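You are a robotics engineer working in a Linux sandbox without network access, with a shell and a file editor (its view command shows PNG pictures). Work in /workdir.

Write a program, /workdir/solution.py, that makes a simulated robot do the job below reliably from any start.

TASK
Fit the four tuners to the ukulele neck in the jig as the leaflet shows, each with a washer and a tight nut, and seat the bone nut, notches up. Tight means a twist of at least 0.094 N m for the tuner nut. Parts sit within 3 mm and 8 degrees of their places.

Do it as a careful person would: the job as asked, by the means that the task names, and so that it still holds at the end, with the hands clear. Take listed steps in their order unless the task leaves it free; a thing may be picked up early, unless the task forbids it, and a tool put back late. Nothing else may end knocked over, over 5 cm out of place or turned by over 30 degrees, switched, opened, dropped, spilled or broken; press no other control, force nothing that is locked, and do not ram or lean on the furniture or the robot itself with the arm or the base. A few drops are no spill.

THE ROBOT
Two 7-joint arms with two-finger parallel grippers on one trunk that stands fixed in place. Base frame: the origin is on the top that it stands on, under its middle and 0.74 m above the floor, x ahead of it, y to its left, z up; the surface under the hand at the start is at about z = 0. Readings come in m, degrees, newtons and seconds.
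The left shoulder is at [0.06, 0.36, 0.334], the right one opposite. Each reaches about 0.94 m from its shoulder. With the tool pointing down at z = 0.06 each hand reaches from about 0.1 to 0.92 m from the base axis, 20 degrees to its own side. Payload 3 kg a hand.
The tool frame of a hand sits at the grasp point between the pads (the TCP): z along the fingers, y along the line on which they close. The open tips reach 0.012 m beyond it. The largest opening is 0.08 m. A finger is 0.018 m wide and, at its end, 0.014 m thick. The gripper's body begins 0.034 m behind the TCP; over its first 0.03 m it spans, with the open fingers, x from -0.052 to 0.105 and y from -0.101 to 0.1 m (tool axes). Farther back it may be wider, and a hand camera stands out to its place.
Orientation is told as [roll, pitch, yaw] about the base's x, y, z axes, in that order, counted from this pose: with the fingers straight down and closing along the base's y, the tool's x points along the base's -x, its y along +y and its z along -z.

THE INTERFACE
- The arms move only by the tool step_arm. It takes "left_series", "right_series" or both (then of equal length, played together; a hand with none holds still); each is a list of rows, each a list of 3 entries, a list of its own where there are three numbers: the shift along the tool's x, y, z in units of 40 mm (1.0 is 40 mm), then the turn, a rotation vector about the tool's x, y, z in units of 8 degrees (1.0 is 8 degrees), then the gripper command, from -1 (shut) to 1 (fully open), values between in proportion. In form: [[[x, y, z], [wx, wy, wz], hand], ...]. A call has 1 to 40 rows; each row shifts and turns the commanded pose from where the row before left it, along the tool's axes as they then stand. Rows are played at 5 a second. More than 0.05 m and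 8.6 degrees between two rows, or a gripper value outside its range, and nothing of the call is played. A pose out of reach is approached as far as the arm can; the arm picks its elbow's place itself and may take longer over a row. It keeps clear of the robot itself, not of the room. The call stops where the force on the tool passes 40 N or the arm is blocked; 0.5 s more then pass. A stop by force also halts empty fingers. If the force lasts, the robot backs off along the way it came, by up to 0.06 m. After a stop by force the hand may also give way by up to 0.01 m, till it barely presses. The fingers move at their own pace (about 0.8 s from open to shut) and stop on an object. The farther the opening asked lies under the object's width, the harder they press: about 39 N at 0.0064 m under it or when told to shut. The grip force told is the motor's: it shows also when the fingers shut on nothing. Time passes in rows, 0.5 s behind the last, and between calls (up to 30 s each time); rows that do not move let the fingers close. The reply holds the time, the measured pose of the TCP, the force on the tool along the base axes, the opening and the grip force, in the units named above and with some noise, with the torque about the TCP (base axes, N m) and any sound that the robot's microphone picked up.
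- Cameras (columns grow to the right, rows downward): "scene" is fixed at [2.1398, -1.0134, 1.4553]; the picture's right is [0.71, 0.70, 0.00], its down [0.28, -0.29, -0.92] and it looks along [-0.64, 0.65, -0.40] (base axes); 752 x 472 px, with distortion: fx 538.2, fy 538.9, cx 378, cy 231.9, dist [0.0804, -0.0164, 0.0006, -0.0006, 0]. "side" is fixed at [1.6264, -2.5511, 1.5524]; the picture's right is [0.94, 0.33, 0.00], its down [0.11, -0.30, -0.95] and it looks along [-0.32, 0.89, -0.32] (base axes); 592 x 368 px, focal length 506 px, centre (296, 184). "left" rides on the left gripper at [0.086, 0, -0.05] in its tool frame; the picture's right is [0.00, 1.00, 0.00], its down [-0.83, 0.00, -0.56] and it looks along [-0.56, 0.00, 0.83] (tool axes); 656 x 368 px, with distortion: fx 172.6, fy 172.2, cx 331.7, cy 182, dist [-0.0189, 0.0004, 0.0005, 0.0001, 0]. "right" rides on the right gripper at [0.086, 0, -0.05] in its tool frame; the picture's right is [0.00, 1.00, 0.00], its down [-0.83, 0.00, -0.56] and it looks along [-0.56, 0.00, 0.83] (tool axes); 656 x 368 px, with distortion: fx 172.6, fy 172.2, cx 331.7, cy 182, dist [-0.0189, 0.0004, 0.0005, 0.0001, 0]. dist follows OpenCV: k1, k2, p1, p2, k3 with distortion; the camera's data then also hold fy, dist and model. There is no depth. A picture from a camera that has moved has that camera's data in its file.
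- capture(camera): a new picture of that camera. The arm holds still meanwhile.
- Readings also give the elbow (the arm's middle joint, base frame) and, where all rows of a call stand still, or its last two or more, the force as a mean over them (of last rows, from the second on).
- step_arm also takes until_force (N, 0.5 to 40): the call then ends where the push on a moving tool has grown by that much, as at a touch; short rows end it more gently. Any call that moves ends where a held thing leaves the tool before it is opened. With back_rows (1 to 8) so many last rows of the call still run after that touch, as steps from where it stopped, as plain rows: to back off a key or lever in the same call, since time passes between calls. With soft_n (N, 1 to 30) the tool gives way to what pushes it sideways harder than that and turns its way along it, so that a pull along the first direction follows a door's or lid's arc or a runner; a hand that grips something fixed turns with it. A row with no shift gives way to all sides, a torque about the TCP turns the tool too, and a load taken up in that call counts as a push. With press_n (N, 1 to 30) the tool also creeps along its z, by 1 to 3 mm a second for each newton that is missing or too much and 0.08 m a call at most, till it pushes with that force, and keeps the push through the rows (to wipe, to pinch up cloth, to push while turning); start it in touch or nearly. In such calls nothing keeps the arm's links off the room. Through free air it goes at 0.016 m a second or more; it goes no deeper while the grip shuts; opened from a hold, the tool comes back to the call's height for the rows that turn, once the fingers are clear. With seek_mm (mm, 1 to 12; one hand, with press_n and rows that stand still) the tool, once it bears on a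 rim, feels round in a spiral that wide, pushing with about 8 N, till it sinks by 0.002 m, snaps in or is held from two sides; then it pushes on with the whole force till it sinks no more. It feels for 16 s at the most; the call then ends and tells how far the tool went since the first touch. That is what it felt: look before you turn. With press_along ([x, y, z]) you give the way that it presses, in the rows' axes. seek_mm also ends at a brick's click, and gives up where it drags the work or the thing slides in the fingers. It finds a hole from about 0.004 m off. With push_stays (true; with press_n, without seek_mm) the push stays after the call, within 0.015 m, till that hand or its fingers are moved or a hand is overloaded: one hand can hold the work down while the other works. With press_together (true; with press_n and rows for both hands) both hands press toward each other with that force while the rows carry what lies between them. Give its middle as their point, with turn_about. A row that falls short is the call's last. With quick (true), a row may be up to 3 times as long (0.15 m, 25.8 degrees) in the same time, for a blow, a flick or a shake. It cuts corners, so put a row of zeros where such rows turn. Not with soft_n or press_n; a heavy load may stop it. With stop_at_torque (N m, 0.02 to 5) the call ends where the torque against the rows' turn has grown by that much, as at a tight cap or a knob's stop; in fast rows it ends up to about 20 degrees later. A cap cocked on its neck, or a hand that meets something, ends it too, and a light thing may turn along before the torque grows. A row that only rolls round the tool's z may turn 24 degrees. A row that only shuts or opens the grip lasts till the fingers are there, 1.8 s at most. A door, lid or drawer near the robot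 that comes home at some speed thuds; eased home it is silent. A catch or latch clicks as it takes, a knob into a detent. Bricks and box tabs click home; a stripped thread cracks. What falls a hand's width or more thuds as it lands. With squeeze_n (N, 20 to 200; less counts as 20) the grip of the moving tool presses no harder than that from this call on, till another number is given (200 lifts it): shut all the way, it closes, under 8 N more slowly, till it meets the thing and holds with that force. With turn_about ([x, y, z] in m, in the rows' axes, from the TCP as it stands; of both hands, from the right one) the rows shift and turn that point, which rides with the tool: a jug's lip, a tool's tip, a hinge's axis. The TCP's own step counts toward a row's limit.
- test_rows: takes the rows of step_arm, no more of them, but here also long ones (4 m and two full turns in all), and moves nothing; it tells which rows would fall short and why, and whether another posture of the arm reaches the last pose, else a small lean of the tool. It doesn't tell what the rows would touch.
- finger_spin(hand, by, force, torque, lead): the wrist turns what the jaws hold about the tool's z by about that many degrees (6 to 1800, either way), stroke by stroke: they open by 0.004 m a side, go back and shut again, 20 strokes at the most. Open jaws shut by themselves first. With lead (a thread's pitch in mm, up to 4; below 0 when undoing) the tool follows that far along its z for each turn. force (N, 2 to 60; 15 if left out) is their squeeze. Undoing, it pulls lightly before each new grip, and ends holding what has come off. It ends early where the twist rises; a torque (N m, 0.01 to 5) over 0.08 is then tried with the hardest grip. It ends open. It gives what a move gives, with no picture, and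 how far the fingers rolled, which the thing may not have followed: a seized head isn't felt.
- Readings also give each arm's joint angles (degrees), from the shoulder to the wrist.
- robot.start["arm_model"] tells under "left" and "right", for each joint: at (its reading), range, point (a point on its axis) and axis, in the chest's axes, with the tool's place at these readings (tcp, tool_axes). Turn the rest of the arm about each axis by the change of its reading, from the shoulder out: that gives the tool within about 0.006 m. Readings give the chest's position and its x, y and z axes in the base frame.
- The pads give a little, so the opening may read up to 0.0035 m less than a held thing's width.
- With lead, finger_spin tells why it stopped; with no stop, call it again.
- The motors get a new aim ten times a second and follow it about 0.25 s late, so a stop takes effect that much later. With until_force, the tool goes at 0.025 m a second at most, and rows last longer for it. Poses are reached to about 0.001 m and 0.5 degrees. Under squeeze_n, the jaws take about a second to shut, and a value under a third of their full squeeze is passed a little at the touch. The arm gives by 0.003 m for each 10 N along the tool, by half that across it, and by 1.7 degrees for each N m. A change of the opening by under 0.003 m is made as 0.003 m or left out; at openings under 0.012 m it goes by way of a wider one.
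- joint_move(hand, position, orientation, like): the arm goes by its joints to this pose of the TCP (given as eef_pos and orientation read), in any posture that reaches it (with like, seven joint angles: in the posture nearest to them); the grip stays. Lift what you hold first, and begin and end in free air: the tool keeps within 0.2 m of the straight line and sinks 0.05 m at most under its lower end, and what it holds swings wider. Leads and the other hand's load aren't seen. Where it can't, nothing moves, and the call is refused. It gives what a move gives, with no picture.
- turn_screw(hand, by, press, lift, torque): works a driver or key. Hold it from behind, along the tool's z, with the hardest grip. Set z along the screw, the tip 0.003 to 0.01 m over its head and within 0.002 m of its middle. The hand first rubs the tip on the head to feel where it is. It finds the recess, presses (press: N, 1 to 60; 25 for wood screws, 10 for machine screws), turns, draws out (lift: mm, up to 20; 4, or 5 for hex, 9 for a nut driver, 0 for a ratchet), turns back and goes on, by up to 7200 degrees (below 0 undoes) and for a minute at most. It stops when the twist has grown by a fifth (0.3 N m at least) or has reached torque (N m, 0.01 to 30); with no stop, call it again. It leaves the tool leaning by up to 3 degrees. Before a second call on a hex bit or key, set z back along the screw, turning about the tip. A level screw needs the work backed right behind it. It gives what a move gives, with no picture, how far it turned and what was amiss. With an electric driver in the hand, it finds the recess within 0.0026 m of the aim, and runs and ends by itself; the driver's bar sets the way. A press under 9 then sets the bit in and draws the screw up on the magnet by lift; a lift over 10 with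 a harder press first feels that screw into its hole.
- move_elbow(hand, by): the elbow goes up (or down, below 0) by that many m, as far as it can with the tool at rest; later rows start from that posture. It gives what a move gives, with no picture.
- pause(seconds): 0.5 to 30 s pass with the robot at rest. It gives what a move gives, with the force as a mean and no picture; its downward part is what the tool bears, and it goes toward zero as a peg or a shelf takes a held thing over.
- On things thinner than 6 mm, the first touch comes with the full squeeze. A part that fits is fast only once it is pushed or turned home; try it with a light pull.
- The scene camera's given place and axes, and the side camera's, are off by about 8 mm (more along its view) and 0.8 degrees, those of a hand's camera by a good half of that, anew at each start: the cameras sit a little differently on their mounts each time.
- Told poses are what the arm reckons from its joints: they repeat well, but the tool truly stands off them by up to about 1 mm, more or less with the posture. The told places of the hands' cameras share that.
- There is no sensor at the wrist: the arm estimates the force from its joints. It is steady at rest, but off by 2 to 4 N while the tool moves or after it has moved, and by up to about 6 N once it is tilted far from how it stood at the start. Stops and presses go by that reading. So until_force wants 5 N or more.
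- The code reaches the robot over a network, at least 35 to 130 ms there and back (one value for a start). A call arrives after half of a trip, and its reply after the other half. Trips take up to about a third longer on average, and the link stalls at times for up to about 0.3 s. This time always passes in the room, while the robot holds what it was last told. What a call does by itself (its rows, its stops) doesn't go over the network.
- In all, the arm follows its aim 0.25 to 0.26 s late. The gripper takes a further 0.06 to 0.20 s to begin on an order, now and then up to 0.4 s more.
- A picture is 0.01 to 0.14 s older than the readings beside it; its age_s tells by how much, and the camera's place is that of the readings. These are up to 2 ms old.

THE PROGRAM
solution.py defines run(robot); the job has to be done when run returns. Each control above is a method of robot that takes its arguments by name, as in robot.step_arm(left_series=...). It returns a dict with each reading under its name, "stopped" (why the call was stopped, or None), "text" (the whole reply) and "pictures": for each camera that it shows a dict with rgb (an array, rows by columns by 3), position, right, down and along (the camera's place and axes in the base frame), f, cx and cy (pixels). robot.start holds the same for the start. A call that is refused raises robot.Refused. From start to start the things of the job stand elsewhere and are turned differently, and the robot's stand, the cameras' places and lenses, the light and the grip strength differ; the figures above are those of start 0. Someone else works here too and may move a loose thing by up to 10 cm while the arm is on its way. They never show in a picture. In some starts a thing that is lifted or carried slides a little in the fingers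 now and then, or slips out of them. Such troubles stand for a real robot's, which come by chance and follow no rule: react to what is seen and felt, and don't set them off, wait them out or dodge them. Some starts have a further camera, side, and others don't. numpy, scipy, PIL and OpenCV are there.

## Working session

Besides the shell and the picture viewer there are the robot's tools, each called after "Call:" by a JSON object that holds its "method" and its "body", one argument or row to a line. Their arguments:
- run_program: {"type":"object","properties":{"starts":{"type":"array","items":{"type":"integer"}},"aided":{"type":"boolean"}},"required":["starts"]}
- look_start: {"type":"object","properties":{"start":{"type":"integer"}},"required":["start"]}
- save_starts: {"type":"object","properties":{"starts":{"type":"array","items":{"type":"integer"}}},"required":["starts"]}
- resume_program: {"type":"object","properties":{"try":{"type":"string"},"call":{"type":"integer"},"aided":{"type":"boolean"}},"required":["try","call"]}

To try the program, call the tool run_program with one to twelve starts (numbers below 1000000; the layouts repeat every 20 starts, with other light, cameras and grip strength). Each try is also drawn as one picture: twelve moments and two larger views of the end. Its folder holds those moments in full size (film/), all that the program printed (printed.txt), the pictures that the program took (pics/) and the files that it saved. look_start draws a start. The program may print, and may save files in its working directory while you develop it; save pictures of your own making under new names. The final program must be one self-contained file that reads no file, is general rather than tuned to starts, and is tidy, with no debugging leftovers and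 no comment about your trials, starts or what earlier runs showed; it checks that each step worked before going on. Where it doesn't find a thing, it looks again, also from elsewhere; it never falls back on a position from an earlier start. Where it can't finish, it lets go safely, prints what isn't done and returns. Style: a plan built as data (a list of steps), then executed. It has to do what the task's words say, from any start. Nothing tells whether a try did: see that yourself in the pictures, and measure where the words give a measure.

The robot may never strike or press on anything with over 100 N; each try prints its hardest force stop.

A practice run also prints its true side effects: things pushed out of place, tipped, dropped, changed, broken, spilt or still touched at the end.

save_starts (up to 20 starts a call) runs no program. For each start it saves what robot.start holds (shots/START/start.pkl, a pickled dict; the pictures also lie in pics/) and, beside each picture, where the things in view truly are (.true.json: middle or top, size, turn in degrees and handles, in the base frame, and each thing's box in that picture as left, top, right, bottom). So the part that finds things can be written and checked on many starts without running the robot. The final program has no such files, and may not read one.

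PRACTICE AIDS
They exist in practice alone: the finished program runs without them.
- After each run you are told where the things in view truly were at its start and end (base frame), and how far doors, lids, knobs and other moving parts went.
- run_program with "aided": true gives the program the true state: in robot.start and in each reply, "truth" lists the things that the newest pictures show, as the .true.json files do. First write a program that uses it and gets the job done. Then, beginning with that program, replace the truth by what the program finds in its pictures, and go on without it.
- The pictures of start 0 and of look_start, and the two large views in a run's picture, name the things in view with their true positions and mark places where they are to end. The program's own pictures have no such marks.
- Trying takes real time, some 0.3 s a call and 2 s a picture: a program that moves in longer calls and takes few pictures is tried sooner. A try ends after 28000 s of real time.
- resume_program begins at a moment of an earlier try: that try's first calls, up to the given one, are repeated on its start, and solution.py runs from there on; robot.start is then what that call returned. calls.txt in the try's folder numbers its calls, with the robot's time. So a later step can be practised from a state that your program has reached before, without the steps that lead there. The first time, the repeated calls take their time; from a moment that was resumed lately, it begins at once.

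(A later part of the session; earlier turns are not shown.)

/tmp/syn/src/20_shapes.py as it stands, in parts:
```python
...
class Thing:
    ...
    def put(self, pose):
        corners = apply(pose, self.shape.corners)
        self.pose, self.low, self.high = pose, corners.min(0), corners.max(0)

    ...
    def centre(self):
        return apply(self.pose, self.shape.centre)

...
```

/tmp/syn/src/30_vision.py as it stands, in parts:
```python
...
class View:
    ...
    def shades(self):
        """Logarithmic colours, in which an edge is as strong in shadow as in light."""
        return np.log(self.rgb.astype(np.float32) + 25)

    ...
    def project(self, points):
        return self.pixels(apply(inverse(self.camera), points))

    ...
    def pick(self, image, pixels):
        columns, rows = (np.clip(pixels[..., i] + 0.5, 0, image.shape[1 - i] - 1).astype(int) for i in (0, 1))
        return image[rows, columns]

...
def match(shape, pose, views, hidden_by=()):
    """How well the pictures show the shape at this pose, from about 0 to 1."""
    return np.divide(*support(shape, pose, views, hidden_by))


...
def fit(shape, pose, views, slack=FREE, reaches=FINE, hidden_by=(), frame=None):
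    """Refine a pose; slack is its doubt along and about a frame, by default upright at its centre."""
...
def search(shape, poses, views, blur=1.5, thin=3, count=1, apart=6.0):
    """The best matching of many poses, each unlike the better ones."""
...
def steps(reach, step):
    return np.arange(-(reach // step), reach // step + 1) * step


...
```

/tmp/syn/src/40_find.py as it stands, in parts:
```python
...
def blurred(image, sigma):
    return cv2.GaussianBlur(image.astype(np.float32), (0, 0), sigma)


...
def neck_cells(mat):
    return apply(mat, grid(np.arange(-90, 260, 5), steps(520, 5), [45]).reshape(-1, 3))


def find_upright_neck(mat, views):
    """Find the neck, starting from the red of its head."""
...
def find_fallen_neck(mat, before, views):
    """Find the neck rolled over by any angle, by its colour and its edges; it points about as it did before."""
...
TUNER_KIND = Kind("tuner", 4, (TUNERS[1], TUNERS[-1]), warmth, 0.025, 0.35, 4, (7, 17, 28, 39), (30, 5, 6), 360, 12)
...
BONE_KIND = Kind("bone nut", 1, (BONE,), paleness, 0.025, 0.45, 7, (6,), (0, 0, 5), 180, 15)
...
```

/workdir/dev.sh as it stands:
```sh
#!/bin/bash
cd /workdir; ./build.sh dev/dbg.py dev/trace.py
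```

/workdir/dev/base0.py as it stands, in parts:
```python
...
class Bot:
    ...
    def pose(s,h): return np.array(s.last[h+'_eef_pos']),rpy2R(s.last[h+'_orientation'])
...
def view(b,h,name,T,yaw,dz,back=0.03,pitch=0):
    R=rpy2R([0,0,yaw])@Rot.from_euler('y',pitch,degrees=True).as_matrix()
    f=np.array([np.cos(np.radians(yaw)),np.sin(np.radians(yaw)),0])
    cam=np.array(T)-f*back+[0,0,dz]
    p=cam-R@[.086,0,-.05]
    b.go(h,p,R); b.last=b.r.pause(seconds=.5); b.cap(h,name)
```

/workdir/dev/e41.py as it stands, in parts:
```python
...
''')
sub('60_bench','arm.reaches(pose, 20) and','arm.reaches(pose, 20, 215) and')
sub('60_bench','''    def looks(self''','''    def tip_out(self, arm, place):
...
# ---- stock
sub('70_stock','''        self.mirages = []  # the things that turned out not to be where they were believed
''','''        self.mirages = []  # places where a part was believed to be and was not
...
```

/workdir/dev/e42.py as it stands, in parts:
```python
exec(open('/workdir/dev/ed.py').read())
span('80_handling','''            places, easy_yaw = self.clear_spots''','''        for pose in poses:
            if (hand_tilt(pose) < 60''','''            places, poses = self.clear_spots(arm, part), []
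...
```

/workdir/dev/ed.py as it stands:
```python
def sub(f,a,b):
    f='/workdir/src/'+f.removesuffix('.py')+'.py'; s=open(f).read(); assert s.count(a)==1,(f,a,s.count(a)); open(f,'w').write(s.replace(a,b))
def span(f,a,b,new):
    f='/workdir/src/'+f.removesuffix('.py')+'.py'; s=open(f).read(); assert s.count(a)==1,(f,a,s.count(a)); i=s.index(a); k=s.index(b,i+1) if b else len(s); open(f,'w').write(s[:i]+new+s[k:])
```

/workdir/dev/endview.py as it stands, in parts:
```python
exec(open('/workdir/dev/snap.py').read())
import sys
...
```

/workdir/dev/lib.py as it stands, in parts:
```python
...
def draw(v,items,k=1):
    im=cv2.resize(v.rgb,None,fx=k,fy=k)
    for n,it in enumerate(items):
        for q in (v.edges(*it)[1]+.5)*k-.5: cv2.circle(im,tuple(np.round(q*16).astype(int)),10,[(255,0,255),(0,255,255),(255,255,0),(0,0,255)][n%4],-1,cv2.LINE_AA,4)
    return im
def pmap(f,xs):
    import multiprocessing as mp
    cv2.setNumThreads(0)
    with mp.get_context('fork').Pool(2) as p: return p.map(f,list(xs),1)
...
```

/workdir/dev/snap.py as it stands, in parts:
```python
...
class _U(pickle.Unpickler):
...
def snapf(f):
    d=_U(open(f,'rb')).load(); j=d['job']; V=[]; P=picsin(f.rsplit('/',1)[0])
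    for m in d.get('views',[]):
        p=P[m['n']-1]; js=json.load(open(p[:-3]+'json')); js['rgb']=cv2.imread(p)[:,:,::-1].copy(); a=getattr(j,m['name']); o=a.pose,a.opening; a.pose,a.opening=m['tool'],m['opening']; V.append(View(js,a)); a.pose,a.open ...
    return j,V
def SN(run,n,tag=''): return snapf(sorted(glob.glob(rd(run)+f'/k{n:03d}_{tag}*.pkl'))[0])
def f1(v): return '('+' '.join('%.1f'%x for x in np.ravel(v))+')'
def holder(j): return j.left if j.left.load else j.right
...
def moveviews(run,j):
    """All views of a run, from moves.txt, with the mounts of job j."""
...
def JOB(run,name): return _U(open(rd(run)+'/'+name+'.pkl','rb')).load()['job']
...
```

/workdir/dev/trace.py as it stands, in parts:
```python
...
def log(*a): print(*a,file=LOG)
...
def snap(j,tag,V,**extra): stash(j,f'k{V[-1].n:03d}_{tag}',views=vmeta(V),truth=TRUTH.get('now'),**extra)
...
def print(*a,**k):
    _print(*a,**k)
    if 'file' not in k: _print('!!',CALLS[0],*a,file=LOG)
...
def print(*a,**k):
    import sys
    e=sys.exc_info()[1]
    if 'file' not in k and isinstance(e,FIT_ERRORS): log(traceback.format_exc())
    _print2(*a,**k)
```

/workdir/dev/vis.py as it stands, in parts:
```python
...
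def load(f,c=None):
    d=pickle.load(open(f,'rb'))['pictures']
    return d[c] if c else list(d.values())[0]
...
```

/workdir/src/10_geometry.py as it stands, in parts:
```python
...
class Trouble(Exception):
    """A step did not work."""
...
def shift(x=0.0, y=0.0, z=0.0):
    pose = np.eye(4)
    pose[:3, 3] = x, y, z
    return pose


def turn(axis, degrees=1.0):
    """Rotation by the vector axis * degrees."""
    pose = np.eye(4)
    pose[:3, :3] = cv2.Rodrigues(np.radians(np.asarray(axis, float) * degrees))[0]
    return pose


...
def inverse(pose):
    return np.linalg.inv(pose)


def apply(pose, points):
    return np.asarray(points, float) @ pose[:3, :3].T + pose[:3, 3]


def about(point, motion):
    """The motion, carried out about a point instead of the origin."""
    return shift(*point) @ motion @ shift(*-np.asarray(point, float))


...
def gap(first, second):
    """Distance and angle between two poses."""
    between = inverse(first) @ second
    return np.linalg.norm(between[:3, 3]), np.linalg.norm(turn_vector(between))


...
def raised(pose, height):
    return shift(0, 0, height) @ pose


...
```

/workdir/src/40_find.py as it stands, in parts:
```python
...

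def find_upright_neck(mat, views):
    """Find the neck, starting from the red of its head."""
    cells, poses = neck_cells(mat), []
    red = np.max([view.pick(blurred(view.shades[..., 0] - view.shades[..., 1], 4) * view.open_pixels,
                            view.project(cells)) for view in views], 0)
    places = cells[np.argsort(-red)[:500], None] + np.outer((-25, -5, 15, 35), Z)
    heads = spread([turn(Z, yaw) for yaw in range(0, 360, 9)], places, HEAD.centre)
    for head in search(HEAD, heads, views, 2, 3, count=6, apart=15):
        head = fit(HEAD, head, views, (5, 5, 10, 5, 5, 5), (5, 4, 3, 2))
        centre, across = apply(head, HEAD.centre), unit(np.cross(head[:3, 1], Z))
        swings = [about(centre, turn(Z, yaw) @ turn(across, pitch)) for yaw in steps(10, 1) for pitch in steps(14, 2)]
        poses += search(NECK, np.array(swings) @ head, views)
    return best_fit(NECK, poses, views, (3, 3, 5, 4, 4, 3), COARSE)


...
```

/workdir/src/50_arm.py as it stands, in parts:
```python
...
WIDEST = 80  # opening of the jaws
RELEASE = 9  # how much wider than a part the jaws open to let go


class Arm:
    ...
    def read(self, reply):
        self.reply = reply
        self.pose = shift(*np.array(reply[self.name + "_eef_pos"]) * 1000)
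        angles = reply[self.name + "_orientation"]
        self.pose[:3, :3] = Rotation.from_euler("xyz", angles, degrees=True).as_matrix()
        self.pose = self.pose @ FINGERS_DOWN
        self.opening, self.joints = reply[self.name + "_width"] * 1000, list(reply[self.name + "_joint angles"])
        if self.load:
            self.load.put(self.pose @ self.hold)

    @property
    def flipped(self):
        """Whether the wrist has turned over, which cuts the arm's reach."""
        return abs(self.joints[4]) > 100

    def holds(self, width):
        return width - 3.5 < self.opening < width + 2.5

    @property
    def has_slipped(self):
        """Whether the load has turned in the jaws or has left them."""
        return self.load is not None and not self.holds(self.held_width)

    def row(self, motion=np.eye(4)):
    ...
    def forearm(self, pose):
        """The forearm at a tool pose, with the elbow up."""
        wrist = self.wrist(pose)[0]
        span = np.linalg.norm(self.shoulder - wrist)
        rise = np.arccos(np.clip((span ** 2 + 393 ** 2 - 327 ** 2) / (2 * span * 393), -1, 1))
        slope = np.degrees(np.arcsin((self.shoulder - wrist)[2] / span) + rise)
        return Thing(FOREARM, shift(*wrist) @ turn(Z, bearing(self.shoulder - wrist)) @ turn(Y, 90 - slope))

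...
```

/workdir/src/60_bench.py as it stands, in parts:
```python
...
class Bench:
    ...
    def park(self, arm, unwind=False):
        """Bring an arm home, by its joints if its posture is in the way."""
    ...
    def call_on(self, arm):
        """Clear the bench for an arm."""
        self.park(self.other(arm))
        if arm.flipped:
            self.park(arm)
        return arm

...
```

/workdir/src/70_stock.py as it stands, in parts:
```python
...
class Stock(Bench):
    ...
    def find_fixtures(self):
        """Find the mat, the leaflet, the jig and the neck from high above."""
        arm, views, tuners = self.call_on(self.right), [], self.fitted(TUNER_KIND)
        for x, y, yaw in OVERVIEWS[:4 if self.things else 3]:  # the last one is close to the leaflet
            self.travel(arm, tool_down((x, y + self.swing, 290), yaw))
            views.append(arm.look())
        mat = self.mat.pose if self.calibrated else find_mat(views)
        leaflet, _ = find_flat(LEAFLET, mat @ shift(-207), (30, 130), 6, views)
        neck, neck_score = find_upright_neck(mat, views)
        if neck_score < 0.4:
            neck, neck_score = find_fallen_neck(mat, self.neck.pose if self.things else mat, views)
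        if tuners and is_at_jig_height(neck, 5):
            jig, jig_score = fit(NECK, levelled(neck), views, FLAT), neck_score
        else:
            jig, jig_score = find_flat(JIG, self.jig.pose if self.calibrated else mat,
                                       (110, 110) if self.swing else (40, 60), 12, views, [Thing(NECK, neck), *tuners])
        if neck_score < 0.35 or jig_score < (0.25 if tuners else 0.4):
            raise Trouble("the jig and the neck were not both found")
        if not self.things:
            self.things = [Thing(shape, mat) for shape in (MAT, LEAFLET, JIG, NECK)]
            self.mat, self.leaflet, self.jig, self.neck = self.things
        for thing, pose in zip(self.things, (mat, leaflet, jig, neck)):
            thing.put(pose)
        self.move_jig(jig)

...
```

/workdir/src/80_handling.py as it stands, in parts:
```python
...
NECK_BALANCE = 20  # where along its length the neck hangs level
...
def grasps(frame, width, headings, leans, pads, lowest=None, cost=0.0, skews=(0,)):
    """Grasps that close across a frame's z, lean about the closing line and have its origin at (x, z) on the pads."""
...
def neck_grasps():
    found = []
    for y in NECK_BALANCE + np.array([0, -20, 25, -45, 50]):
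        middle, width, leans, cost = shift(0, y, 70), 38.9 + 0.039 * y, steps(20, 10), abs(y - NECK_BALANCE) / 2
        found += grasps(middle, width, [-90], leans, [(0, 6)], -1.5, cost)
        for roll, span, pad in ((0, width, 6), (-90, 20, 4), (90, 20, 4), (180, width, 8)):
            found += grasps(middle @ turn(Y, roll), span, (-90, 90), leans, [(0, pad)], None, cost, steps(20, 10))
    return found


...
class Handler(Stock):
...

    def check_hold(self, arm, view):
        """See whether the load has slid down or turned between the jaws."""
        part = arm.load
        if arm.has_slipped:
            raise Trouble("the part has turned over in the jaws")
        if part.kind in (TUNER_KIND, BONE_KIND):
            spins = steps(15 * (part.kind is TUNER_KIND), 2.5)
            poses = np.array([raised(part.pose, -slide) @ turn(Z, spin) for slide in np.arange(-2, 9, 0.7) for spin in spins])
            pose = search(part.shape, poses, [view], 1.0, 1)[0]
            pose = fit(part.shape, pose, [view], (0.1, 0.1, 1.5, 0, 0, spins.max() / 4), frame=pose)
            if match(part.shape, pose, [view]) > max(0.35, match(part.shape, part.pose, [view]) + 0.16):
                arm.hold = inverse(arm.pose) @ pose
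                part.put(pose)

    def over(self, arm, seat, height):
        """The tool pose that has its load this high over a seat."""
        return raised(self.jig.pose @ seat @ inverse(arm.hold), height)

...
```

View /workdir/v/a.png

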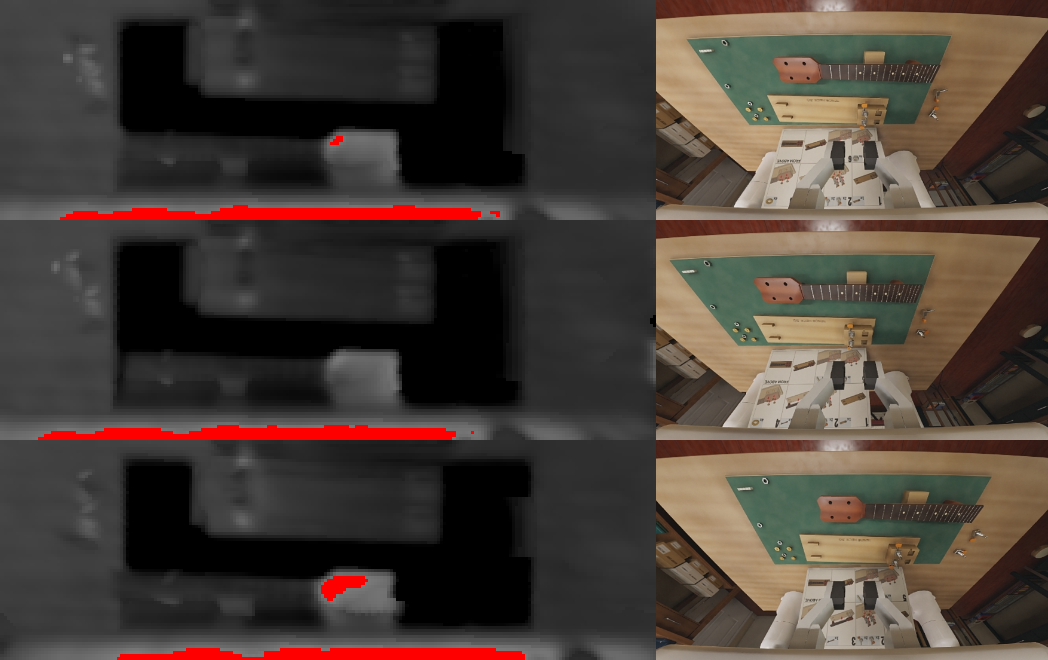

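```bash
cd /workdir; python3 - <<'E'
exec(open('/workdir/dev/ed.py').read())
sub('40_find','''    """Find the neck, starting from the red of its head."""
    cells, poses = neck_cells(mat), []
    red = np.max([view.pick(blurred(view.shades[..., 0] - view.shades[..., 1], 4) * view.open_pixels,
                            view.project(cells)) for view in views], 0)
''','''    """Find the neck, starting from where it was before and from places that two views show as red as its head."""
    cells, poses = neck_cells(mat), [before]
    red = np.sort([view.pick(blurred(view.shades[..., 0] - view.shades[..., 1], 4) * view.open_pixels,
                             view.project(cells)) for view in views], 0)[-2]
''')
sub('40_find','def find_upright_neck(mat, views):','def find_upright_neck(mat, before, views):')
sub('70_stock','''        neck, neck_score = find_upright_neck(mat, views)
        if neck_score < 0.4:
            neck, neck_score = find_fallen_neck(mat, self.neck.pose if self.things else mat, views)
''','''        before = self.neck.pose if self.things else mat
        neck, neck_score = find_upright_neck(mat, before, views)
        if neck_score < 0.4:
            neck, neck_score = find_fallen_neck(mat, before, views)
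''')
sub('50_arm','''list(reply[self.name + "_joint angles"])
''','''list(reply[self.name + "_joint angles"])
        self.elbow_height = reply[self.name + "_elbow"][2] * 1000
''')
sub('50_arm','''    def holds(self, width):''','''    @property
    def slumped(self):
        """Whether the elbow has swung aside and hangs much lower than it need."""
        return self.elbow_height < apply(self.forearm(self.pose).pose, FOREARM_LENGTH * Z)[2] - 110

    def holds(self, width):''')
sub('50_arm','''rise = np.arccos(np.clip((span ** 2 + 393 ** 2 - 327 ** 2) / (2 * span * 393), -1, 1))''',
'''cosine = (span ** 2 + FOREARM_LENGTH ** 2 - UPPER_ARM_LENGTH ** 2) / (2 * span * FOREARM_LENGTH)
        rise = np.arccos(np.clip(cosine, -1, 1))''')
sub('50_arm','''RELEASE = 9  # how much wider than a part the jaws open to let go
''','''RELEASE = 9  # how much wider than a part the jaws open to let go
UPPER_ARM_LENGTH, FOREARM_LENGTH = 327, 393
''')
sub('60_bench','''        if arm.flipped:
            self.park(arm)
        return arm''','''        if arm.flipped or (arm.slumped and not arm.load):
            self.park(arm, unwind=True)
        return arm''')
sub('80_handling','''middle, width, leans, cost = shift(0, y, 70), 38.9 + 0.039 * y, steps(20, 10), abs(y - NECK_BALANCE) / 2
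        found += grasps(middle, width, [-90], leans, [(0, 6)], -1.5, cost)
''','''middle, width, leans, cost = shift(0, y, 70), 38.9 + 0.039 * y, steps(20, 10), (y - NECK_BALANCE) ** 2 / 4
        if abs(y - NECK_BALANCE) < 30:
            found += grasps(middle, width, [-90], leans, [(0, 6)], -1.5, cost)
''')
sub('80_handling','for slide in np.arange(-2, 9, 0.7)','for slide in np.arange(-2, 16, 0.7)')
E
./dev.sh; cat dev/plan_test.py; grep -n "find_upright_neck" dev/*.py | head; cat dev/lib.py
```

```text
2351 solution.py
exec(open('/workdir/dev/fake.py').read())
import sys
def one(s):
    j=fake_job(s); txt=f'{s}:'; t00=time.time()
    j.clear_hands()
    take0=Job.take
    def take(self,arm,part,grasp,opening):
        p=part.pose@grasp.pose; r=take0(self,arm,part,grasp,opening); self.last=f'{arm.name[0]}{hand_tilt(p):.0f}'+('' if opening-grasp.width>13.9 else f'/w{opening-grasp.width:.0f}')+('' if r else '!'); self.fails+=not r; return r
    j.take=take.__get__(j)
    for part in j.parts(TUNER_KIND)+[j.neck]+j.parts(WASHER_KIND)+j.parts(NUT_KIND)+j.parts(BONE_KIND):
        txt+=' '+(part.kind.name[0].upper() if part.kind else 'K'); j.fails=0; t0=time.time()
        try:
            if part is j.neck:
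                j.last=''; j.inspect=lambda *a:True; j.make_room(); txt+='{'+j.last+'}' if j.last else ''
            for k in range(3):
                t=j.take_to_fit(part)
                if t: break
                t1=tilt(part.pose); j.rearrange(part); txt+=f'[{j.last} t{t1:.0f}>{tilt(part.pose):.0f}]'
                if part.kind and tilt(part.pose)<30: c=part.centre; p=about(c,onto(part.pose[:3,2],Z))@part.pose; part.put(raised(p,j.ground().under(c)-p[2,3]))
            else: txt+='NONE'; continue
            arm,grasp,seat=t; txt+=j.last if j.last[1:]!='0' else ''
            ways=[]; r0=Job.route
            def route(a,e): w=r0(j,a,e); ways.append('x' if w is None else '^' if max(p[2,3] for p in w)>max(e[2,3],a.aim[2,3])+3 else '-'); return w
            j.route=route
            if part.kind: j.carry(arm,seat)
            del j.route; txt+=''.join(ways[:-1])
            arm.move(j.over(arm,seat,max(0,grasp.lowest))); j.let_go(arm); part.seat=seat; j.move_jig(j.jig.pose)
        except Trouble as e:
            txt+=f'<{e}>'; j.left.load=j.right.load=None
        if j.fails: txt+=f'(f{j.fails})'
        if time.time()-t0>8: txt+=f'({time.time()-t0:.0f}s)'
    print(txt,round(time.time()-t00),flush=True)
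pmap(one,eval(sys.argv[1]))
dev/t_mat2.py:6:    neck,ns=find_upright_neck(mat,V); jig,js=find_flat(JIG,mat,(40,60),12,V,[Thing(NECK,neck)])
import glob,json
for f in sorted(glob.glob('/workdir/src/*.py'))+['/workdir/dev/dbg.py']: exec(compile(open(f).read(),f,'exec'))
def pic(f,opening=80,mount=None):
    j=json.load(open(f+'.json')); j['rgb']=cv2.imread(f+'.png')[:,:,::-1].copy(); a=FakeArm(); a.opening=opening
    C=shift(*np.array(j['position'])*1000); C[:3,:3]=Rotation.from_matrix(np.stack([j['right'],j['down'],j['along']],1)).as_matrix()
    M=shift(86,0,-50); M[:3,:3]=Rotation.from_matrix(np.array([[0,1,0],[-.827,0,-.5625],[-.5625,0,.827]]).T).as_matrix()
    a.pose=C@inverse(M); a.mount=M if mount is None else mount; return View(j,a)
def ortho(v,x0,x1,y0,y1,z,k=4,grid=10):
    xs=np.arange(x0,x1,1/k); ys=np.arange(y1,y0,-1/k); P=np.dstack([*np.meshgrid(xs,ys),np.full((len(ys),len(xs)),z)])
    im=v.sample(v.rgb,v.project(P)).copy()
    for x in range(int(np.ceil(x0/grid))*grid,int(x1),grid):
        for y in range(int(np.ceil(y0/grid))*grid,int(y1),grid): cv2.circle(im,(int((x-x0)*k),int((y1-y)*k)),2 if x%50==0 and y%50==0 else 1,(255,0,255) if x%50==0 and y%50==0 else (255,255,0),-1)
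    return im
import time
def D(s,n): return loadk(f'/workdir/data/{s}/{n}.pkl')
def TR(s,name): return [t for t in pickle.load(open(f'/workdir/data/{s}/truth.pkl','rb')) if name in t['name']]
def cen(t): return np.array(t['centre'])*1000
def draw(v,items,k=1):
    im=cv2.resize(v.rgb,None,fx=k,fy=k)
    for n,it in enumerate(items):
        for q in (v.edges(*it)[1]+.5)*k-.5: cv2.circle(im,tuple(np.round(q*16).astype(int)),10,[(255,0,255),(0,255,255),(255,255,0),(0,0,255)][n%4],-1,cv2.LINE_AA,4)
    return im
def pmap(f,xs):
    import multiprocessing as mp
    cv2.setNumThreads(0)
    with mp.get_context('fork').Pool(2) as p: return p.map(f,list(xs),1)
def BIG(s):
    b=pickle.load(open('/workdir/data/big.pkl','rb'))[s]
    return b,[Thing(JIG,b['jig']),Thing(NECK,b['neck']),Thing(LEAFLET,b['leaflet']),Thing(MAT,b['mat'])]
```

```bash
cd /workdir; cat > /tmp/t7.py <<'E'
exec(open('/workdir/dev/snap.py').read())
def one(a):
    run,ns,ref=a
    j=JOB(run,ref); V=moveviews(run,JOB(run,'step01') if ns[0]==1 else j); views=[V[n] for n in ns]
    p,s=find_upright_neck(j.mat.pose,j.mat.pose,views)
    return f'{run[-3:]} {s:.2f} d{gap(p,j.neck.pose)[0]:.0f}'
jobs=[('045_start156',ns,'k076_jig') for ns in ([77,78,79,80],[90,91,92,93],[110,111,112,113])]
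jobs+=[(r.split('/')[-1],[1,2,3],'step01') for r in sorted(glob.glob('/workdir/runs/04[1-4]*')) if 'step01.pkl' in ' '.join(glob.glob(r+'/*.pkl')) and open(r+'/log.txt').read().count('find the jig and the neck:')==0]
print(' | '.join(pmap(one,jobs)))
E
OMP_NUM_THREADS=1 python3 /tmp/t7.py
cat > /tmp/t8.py <<'E'
exec(open('/workdir/dev/snap.py').read())
def one(f):
    d=_U(open(f,'rb')).load()
    if holder(d['job']).load.kind not in (TUNER_KIND,BONE_KIND) or d.get('off') is None: return None
    j,V=snapf(f); a=holder(j); p=a.load; c=p.centre; m0=match(p.shape,p.pose,V)
    try: j.check_hold(a,V[0])
    except Trouble: return None
    mv=(p.centre-c)@a.pose[:3,:3]; err=np.linalg.norm(mv-d['off'])
    return (f[14:].replace('_start','/'),p.kind.name,m0,match(p.shape,p.pose,V),mv,d['off'],err)
R=[r for r in pmap(one,sorted(glob.glob('/workdir/runs/04[1-5]*/k*_hold.pkl'))) if r]
print(len(R),'worst'); 
for r in R:
    if r[6]>3 or np.linalg.norm(r[4])>5 or r[3]<0.2: print(r[0],r[1],'%.2f>%.2f'%r[2:4],f1(r[4]),f1(r[5]))
print(np.percentile([r[3] for r in R if r[1]=='tuner'],[0,1,5,50]),np.percentile([r[3] for r in R if r[1]!='tuner'],[0,1,5,50]))
E
OMP_NUM_THREADS=1 python3 /tmp/t8.py
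```

```text
156 0.65 d3 | 156 0.65 d2 | 156 0.66 d2 | t11 0.66 d0 | t17 0.67 d0 | t20 0.61 d0 | t23 0.73 d0 | t24 0.63 d0 | t25 0.70 d0 | t28 0.68 d0 | t33 0.68 d0 | t37 0.65 d0 | t38 0.60 d0 | rt9 0.71 d0 | 101 0.67 d0 | 102 0.72 d0 | 103 0.67 d0 | 104 0.63 d0 | 105 0.62 d0 | 106 0.66 d0 | 107 0.66 d0 | 108 0.66 d0 | 109 0.68 d0 | 110 0.64 d0 | 111 0.71 d0 | 112 0.61 d0 | 113 0.68 d0 | 114 0.68 d0 | 115 0.68 d0 | 116 0.64 d0 | 117 0.66 d0 | 118 0.59 d0 | 119 0.67 d0 | 120 0.64 d0 | 127 0.70 d0 | 128 0.63 d0 | 136 0.70 d0 | 137 0.70 d0 | 118 0.59 d0 | 120 0.63 d0 | 136 0.67 d0 | 141 0.70 d0 | 142 0.70 d0 | 144 0.65 d0 | 148 0.65 d0 | 149 0.63 d0 | 151 0.61 d0 | 154 0.70 d0 | 156 0.69 d0 | 157 0.65 d0
550 worst
042/109/k043_hold.pkl tuner 0.20>0.20 (0.0 0.0 0.0) (0.6 0.1 -0.3)
042/109/k074_hold.pkl tuner 0.06>0.44 (-0.0 -0.1 7.0) (-0.2 0.4 6.2)
043/118/k055_hold.pkl tuner 0.18>0.18 (0.0 0.0 0.0) (0.1 0.4 0.1)
043/118/k056_hold.pkl tuner 0.10>0.10 (0.0 0.0 0.0) (-0.2 0.1 -0.0)
044/118/k055_hold.pkl tuner 0.17>0.17 (0.0 0.0 0.0) (-0.2 -0.0 -1.0)
044/118/k056_hold.pkl tuner 0.15>0.15 (0.0 0.0 0.0) (0.7 -0.1 -0.5)
044/144/k049_hold.pkl tuner 0.17>0.17 (0.0 0.0 0.0) (0.1 -0.1 -0.4)
044/149/k062_hold.pkl tuner 0.10>0.56 (0.1 -0.0 9.7) (0.3 0.7 9.4)
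045/118/k056_hold.pkl tuner 0.16>0.16 (0.0 0.0 0.0) (0.5 -0.4 -0.1)
045/156/k058_hold.pkl tuner 0.02>0.02 (0.0 0.0 0.0) (-0.7 0.6 14.0)
045/156/k059_hold.pkl tuner 0.10>0.10 (0.0 0.0 0.0) (-0.6 0.6 13.9)
[0.02 0.16 0.25 0.4 ] [0.27 0.32 0.43 0.57]
```

```bash
cd /workdir; OMP_NUM_THREADS=1 python3 dev/plan_test.py 'range(20)' 2>&1 | cut -c1-260
```

```text
1: T-- Tr10-- T-- Tr1-- Kl10 Wl15--- W--- Wl10--- W^-- N--- N--- N--- N--- B--- 3
0: T-- Tr5-- Tr10-- T-- K Wl15--- Wl20--- W--- W--- N[l0 t0>0]--- N^-- N--- N--- B--- 5
3: T-- Tr10-- T-- T-- Kl1 Wl15--- W--- W--- W--- N--- N--- N--- B[l0 t0>0]--- 4
2: Tr13-- Tr10-- T-- T[r50 t89>5]-- Kl1 Wl15--- W--- Wl5^-- W--- N--- Nl3--- N--- N[l10 t0>0]--- B--- 6
5: Tr18-- Tr4--(f1) T-- T-- Kl6 Wl15--- W--- W--- W--- N--- N--- N--- Nl0/w5^-- B--- 4
6: T-- T-- T-- T-- K Wl15--- W^-- Wl15--- Wl5^-- N--- N--- N--- N--- B--- 3
4: Tr20-- T-- T-- Tr7-- K Wl15--- W--- Wl0/w5--- W--- N--- N--- Nl0/w9--- N[l20 t0>0]^-- Bl28--- 6
8: T[r31/w5 t90>90][r50 t90>5]-- T-- T-- T-- Kl1 Wl15--- W--- W--- W--- N--- N--- N--- N--- Bl17--- 5
7: T-- Tr2-- Tr6-- T-- Kl6 Wl15--- W--- Wl5--- W--- N--- N--- N[l20 t0>0]--- N--- B--- 6
9: T-- T[r20 t90>15]-- T-- T-- K Wl15--- W^-- W--- W--- N[l0 t0>0]--- N--- N--- N--- B--- 6
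10: Tr23-- T-- T-- T-- Kl1 Wl15--- W--- Wr5^-- Wl5^-- N--- N--- N[l10 t0>0]--- B--- 8
11: T-- T-- Tr10-- T-- Kl1 Wl15--- W^-- W--- Wl5^-- N[l0 t0>0]--- N--- N--- B--- 6
12: T-- Tr14-- Tr13-- T-- Kl5 Wl15--- W^-- Wl15--- Wl5^-- N[l0 t0>0]--- Nl0/w5--- N--- N--- B[l30 t0>0]--- 7
13: T-- T-- Tr6-- T-- Kl1 Wl15--- W--- W--- W--- N[l10/w9 t0>0]--- N--- N--- N[l0 t0>0]--- Bl38/w5--- 10
14: T[r15 t104>35]r35-- T-- T-- T-- Kl1 Wl15--- W--- Wl10--- W--- N[l0 t0>0]--- N--- N--- N[l20 t0>0]--- B--- 10
15: T-- T-- T-- T-- Kl1 Wl20--- W--- Wl20/w9^-- W--- N--- N--- N--- Nl0/w5--- B--- 7
16: T-- T-- T-- T[r20 t90>15]-- K[r10 t5>0] Wl15--- Wl5--- Wl5--- W--- N--- N^-- N--- N[l0 t0>0]--- B[l1 t16>0]--- 8
17: T-- T[r20 t90>15]-- T-- K Wl15--- W--- Wl10--- W^-- N--- N[l0 t0>0]--- N[l0 t0>0]--- N^-- B[l0 t90>35][r15 t35>0]--- 13
19: T-- T-- T-- T-- Kl1 Wl15--- W^-- Wl10--- W--- N--- N--- N--- N--- B--- 4
18: T-- T-- T-- Tr10-- K{l0}(11s) Wl15--- W--- W^-- W--- N--- N--- N--- N--- B--- 14
```

```bash
cd /workdir; cat > /tmp/t9.py <<'E'
exec(open('/workdir/dev/snap.py').read())
ims=[]
for run,n in (('045_start156',58),('045_start156',59),('043_start118',56)):
    j,V=SN(run,n,'hold'); a=holder(j); p=a.load; v=V[0]
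    best=[]
    for pitch in steps(25,2.5):
        poses=np.array([about(apply(a.pose,(0,0,6)),turn(a.pose[:3,1],pitch))@shift(*a.pose[:3,2]*s+a.pose[:3,0]*x)@p.pose@turn(Z,sp) for s in np.arange(-2,17,.7) for x in (-2,0,2) for sp in steps(15,5)])
        q=search(p.shape,poses,[v],1.0,1)[0]; q=fit(p.shape,q,[v],(.5,.5,1.5,2,2,3),frame=q); best.append((match(p.shape,q,[v]),pitch,q))
    best.sort(key=lambda b:-b[0]); print([(round(b[0],2),b[1],f1((apply(b[2],p.shape.centre)-p.centre)@a.pose[:3,:3])) for b in best[:3]])
    c=v.project(p.centre[None])[0].astype(int)
    row=[cv2.resize(v.rgb,None,fx=3,fy=3),draw(v,[(p.shape,p.pose)],3),draw(v,[(p.shape,best[0][2])],3)]
    ims.append(np.hstack([r[max(0,c[1]*3-150):c[1]*3+150,c[0]*3-150:c[0]*3+150] for r in row]))
cv2.imwrite('v/a.png',np.vstack(ims)[:,:,::-1])
E
rm -f v/a.png; OMP_NUM_THREADS=1 python3 /tmp/t9.py
```

```text
[(np.float64(0.61), np.float64(17.5), '(-1.5 1.1 13.5)'), (np.float64(0.61), np.float64(15.0), '(-1.8 1.1 12.6)'), (np.float64(0.53), np.float64(12.5), '(0.1 1.3 9.9)')]
[(np.float64(0.46), np.float64(17.5), '(-1.8 1.3 13.8)'), (np.float64(0.44), np.float64(12.5), '(-0.0 1.9 9.8)'), (np.float64(0.44), np.float64(15.0), '(-0.8 1.6 10.8)')]
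[(np.float64(0.35), np.float64(-20.0), '(-1.6 -0.1 -2.4)'), (np.float64(0.33), np.float64(-22.5), '(-2.8 0.1 -2.0)'), (np.float64(0.3), np.float64(-25.0), '(-3.0 -0.1 -2.6)')]
```

View /workdir/v/a.png

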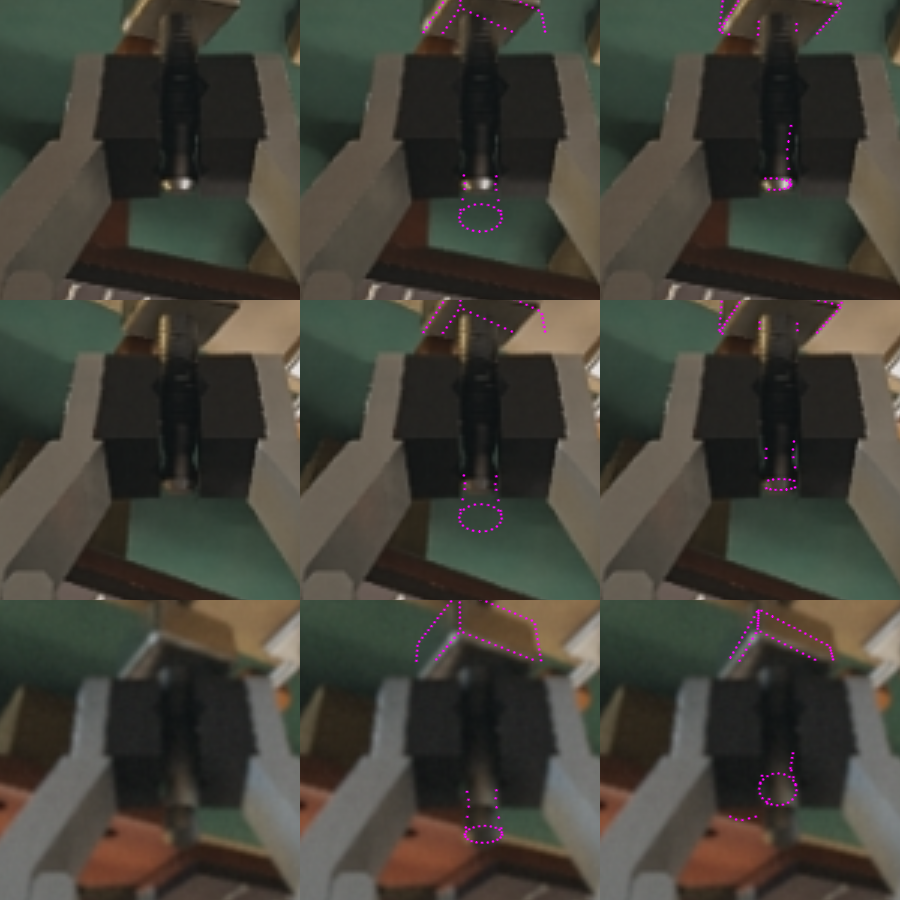

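```bash
cd /workdir; python3 - <<'E'
exec(open('/workdir/dev/ed.py').read())
s=open('src/80_handling.py').read()
a=s.index('    def check_hold('); b=s.index('    def over(')
s=s[:a]+'''    def refit_hold(self, arm, view, pitches, gain):
        """Correct the hold if a view fits a shifted load better by a gain; tells whether it does."""
        part, pivot = arm.load, apply(arm.pose, 6 * Z)
        spins = steps(15 * (part.kind is TUNER_KIND), 2.5)
        poses = [about(pivot, turn(arm.pose[:3, 1], pitch)) @ raised(part.pose, -slide) @ turn(Z, spin)
                 for pitch, slide, spin in itertools.product(pitches, np.arange(-2, 16, 0.7), spins)]
        pose = search(part.shape, np.array(poses), [view], 1.0, 1)[0]
        pose = fit(part.shape, pose, [view], (0.1, 0.1, 1.5, 0, 0, spins.max() / 4), frame=pose)
        better = match(part.shape, pose, [view]) > max(0.19, match(part.shape, part.pose, [view])) + gain
        if better:
            arm.hold = inverse(arm.pose) @ pose
            part.put(pose)
        return better

    def check_hold(self, arm, view):
        """See whether the load has slid down or turned between the jaws."""
        part = arm.load
        if arm.has_slipped:
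            raise Trouble("the part has turned over in the jaws")
        if part.kind in (TUNER_KIND, BONE_KIND):
            self.refit_hold(arm, view, [0], 0.16)
            if match(part.shape, part.pose, [view]) < 0.2 and self.refit_hold(arm, view, steps(24, 3), 0.22):
                raise Trouble("the part hangs aslant in the jaws")

'''+s[b:]
open('src/80_handling.py','w').write(s)
E
sed -i 's/    except Trouble: return None/    except Trouble as e: f+=" "+str(e)[9:20]/' /tmp/t8.py; sed -i 's/if r\[6\]>3 or/if r[6]>3 or "hangs" in r[0] or/' /tmp/t8.py; ./dev.sh; OMP_NUM_THREADS=1 python3 /tmp/t8.py
```

```text
2361 solution.py
550 worst
042/109/k043_hold.pkl hangs aslan tuner 0.20>0.49 (-0.2 0.6 -2.0) (0.6 0.1 -0.3)
042/109/k074_hold.pkl tuner 0.06>0.44 (-0.0 -0.1 7.0) (-0.2 0.4 6.2)
043/118/k055_hold.pkl tuner 0.18>0.18 (0.0 0.0 0.0) (0.1 0.4 0.1)
043/118/k056_hold.pkl tuner 0.10>0.10 (0.0 0.0 0.0) (-0.2 0.1 -0.0)
044/118/k055_hold.pkl tuner 0.17>0.17 (0.0 0.0 0.0) (-0.2 -0.0 -1.0)
044/118/k056_hold.pkl tuner 0.15>0.15 (0.0 0.0 0.0) (0.7 -0.1 -0.5)
044/144/k049_hold.pkl tuner 0.17>0.17 (0.0 0.0 0.0) (0.1 -0.1 -0.4)
044/149/k062_hold.pkl tuner 0.10>0.56 (0.1 -0.0 9.7) (0.3 0.7 9.4)
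045/118/k056_hold.pkl tuner 0.16>0.16 (0.0 0.0 0.0) (0.5 -0.4 -0.1)
045/156/k058_hold.pkl tuner 0.02>0.02 (0.0 0.0 0.0) (-0.7 0.6 14.0)
045/156/k059_hold.pkl hangs aslan tuner 0.10>0.41 (0.2 1.3 10.2) (-0.6 0.6 13.9)
[0.02 0.17 0.26 0.4 ] [0.27 0.32 0.43 0.57]
```

```bash
cd /workdir; python3 - <<'E'
exec(open('/workdir/dev/ed.py').read())
sub('80_handling','''        pose = search(part.shape, np.array(poses), [view], 1.0, 1)[0]
        pose = fit(part.shape, pose, [view], (0.1, 0.1, 1.5, 0, 0, spins.max() / 4), frame=pose)
''','''        pose, sway = search(part.shape, np.array(poses), [view], 1.0, 1)[0], max(pitches) / 10
        pose = fit(part.shape, pose, [view], (0.1 + sway / 4, 0.1 + sway / 4, 1.5, sway, sway, spins.max() / 4), frame=pose)
''')
sub('80_handling','< 0.2 and self.refit_hold','< 0.13 and self.refit_hold')
E
OMP_NUM_THREADS=1 python3 /tmp/t8.py
```

```text
550 worst
042/109/k043_hold.pkl tuner 0.20>0.20 (0.0 0.0 0.0) (0.6 0.1 -0.3)
042/109/k074_hold.pkl tuner 0.06>0.44 (-0.0 -0.1 7.0) (-0.2 0.4 6.2)
043/118/k055_hold.pkl tuner 0.18>0.18 (0.0 0.0 0.0) (0.1 0.4 0.1)
043/118/k056_hold.pkl tuner 0.10>0.10 (0.0 0.0 0.0) (-0.2 0.1 -0.0)
044/118/k055_hold.pkl tuner 0.17>0.17 (0.0 0.0 0.0) (-0.2 -0.0 -1.0)
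044/118/k056_hold.pkl tuner 0.15>0.15 (0.0 0.0 0.0) (0.7 -0.1 -0.5)
044/144/k049_hold.pkl tuner 0.17>0.17 (0.0 0.0 0.0) (0.1 -0.1 -0.4)
044/149/k062_hold.pkl tuner 0.10>0.56 (0.1 -0.0 9.7) (0.3 0.7 9.4)
045/118/k056_hold.pkl tuner 0.16>0.16 (0.0 0.0 0.0) (0.5 -0.4 -0.1)
045/156/k058_hold.pkl hangs aslan tuner 0.02>0.61 (-1.8 0.9 12.3) (-0.7 0.6 14.0)
045/156/k059_hold.pkl hangs aslan tuner 0.10>0.47 (-1.7 1.2 13.1) (-0.6 0.6 13.9)
[0.1  0.17 0.26 0.4 ] [0.27 0.32 0.43 0.57]
```

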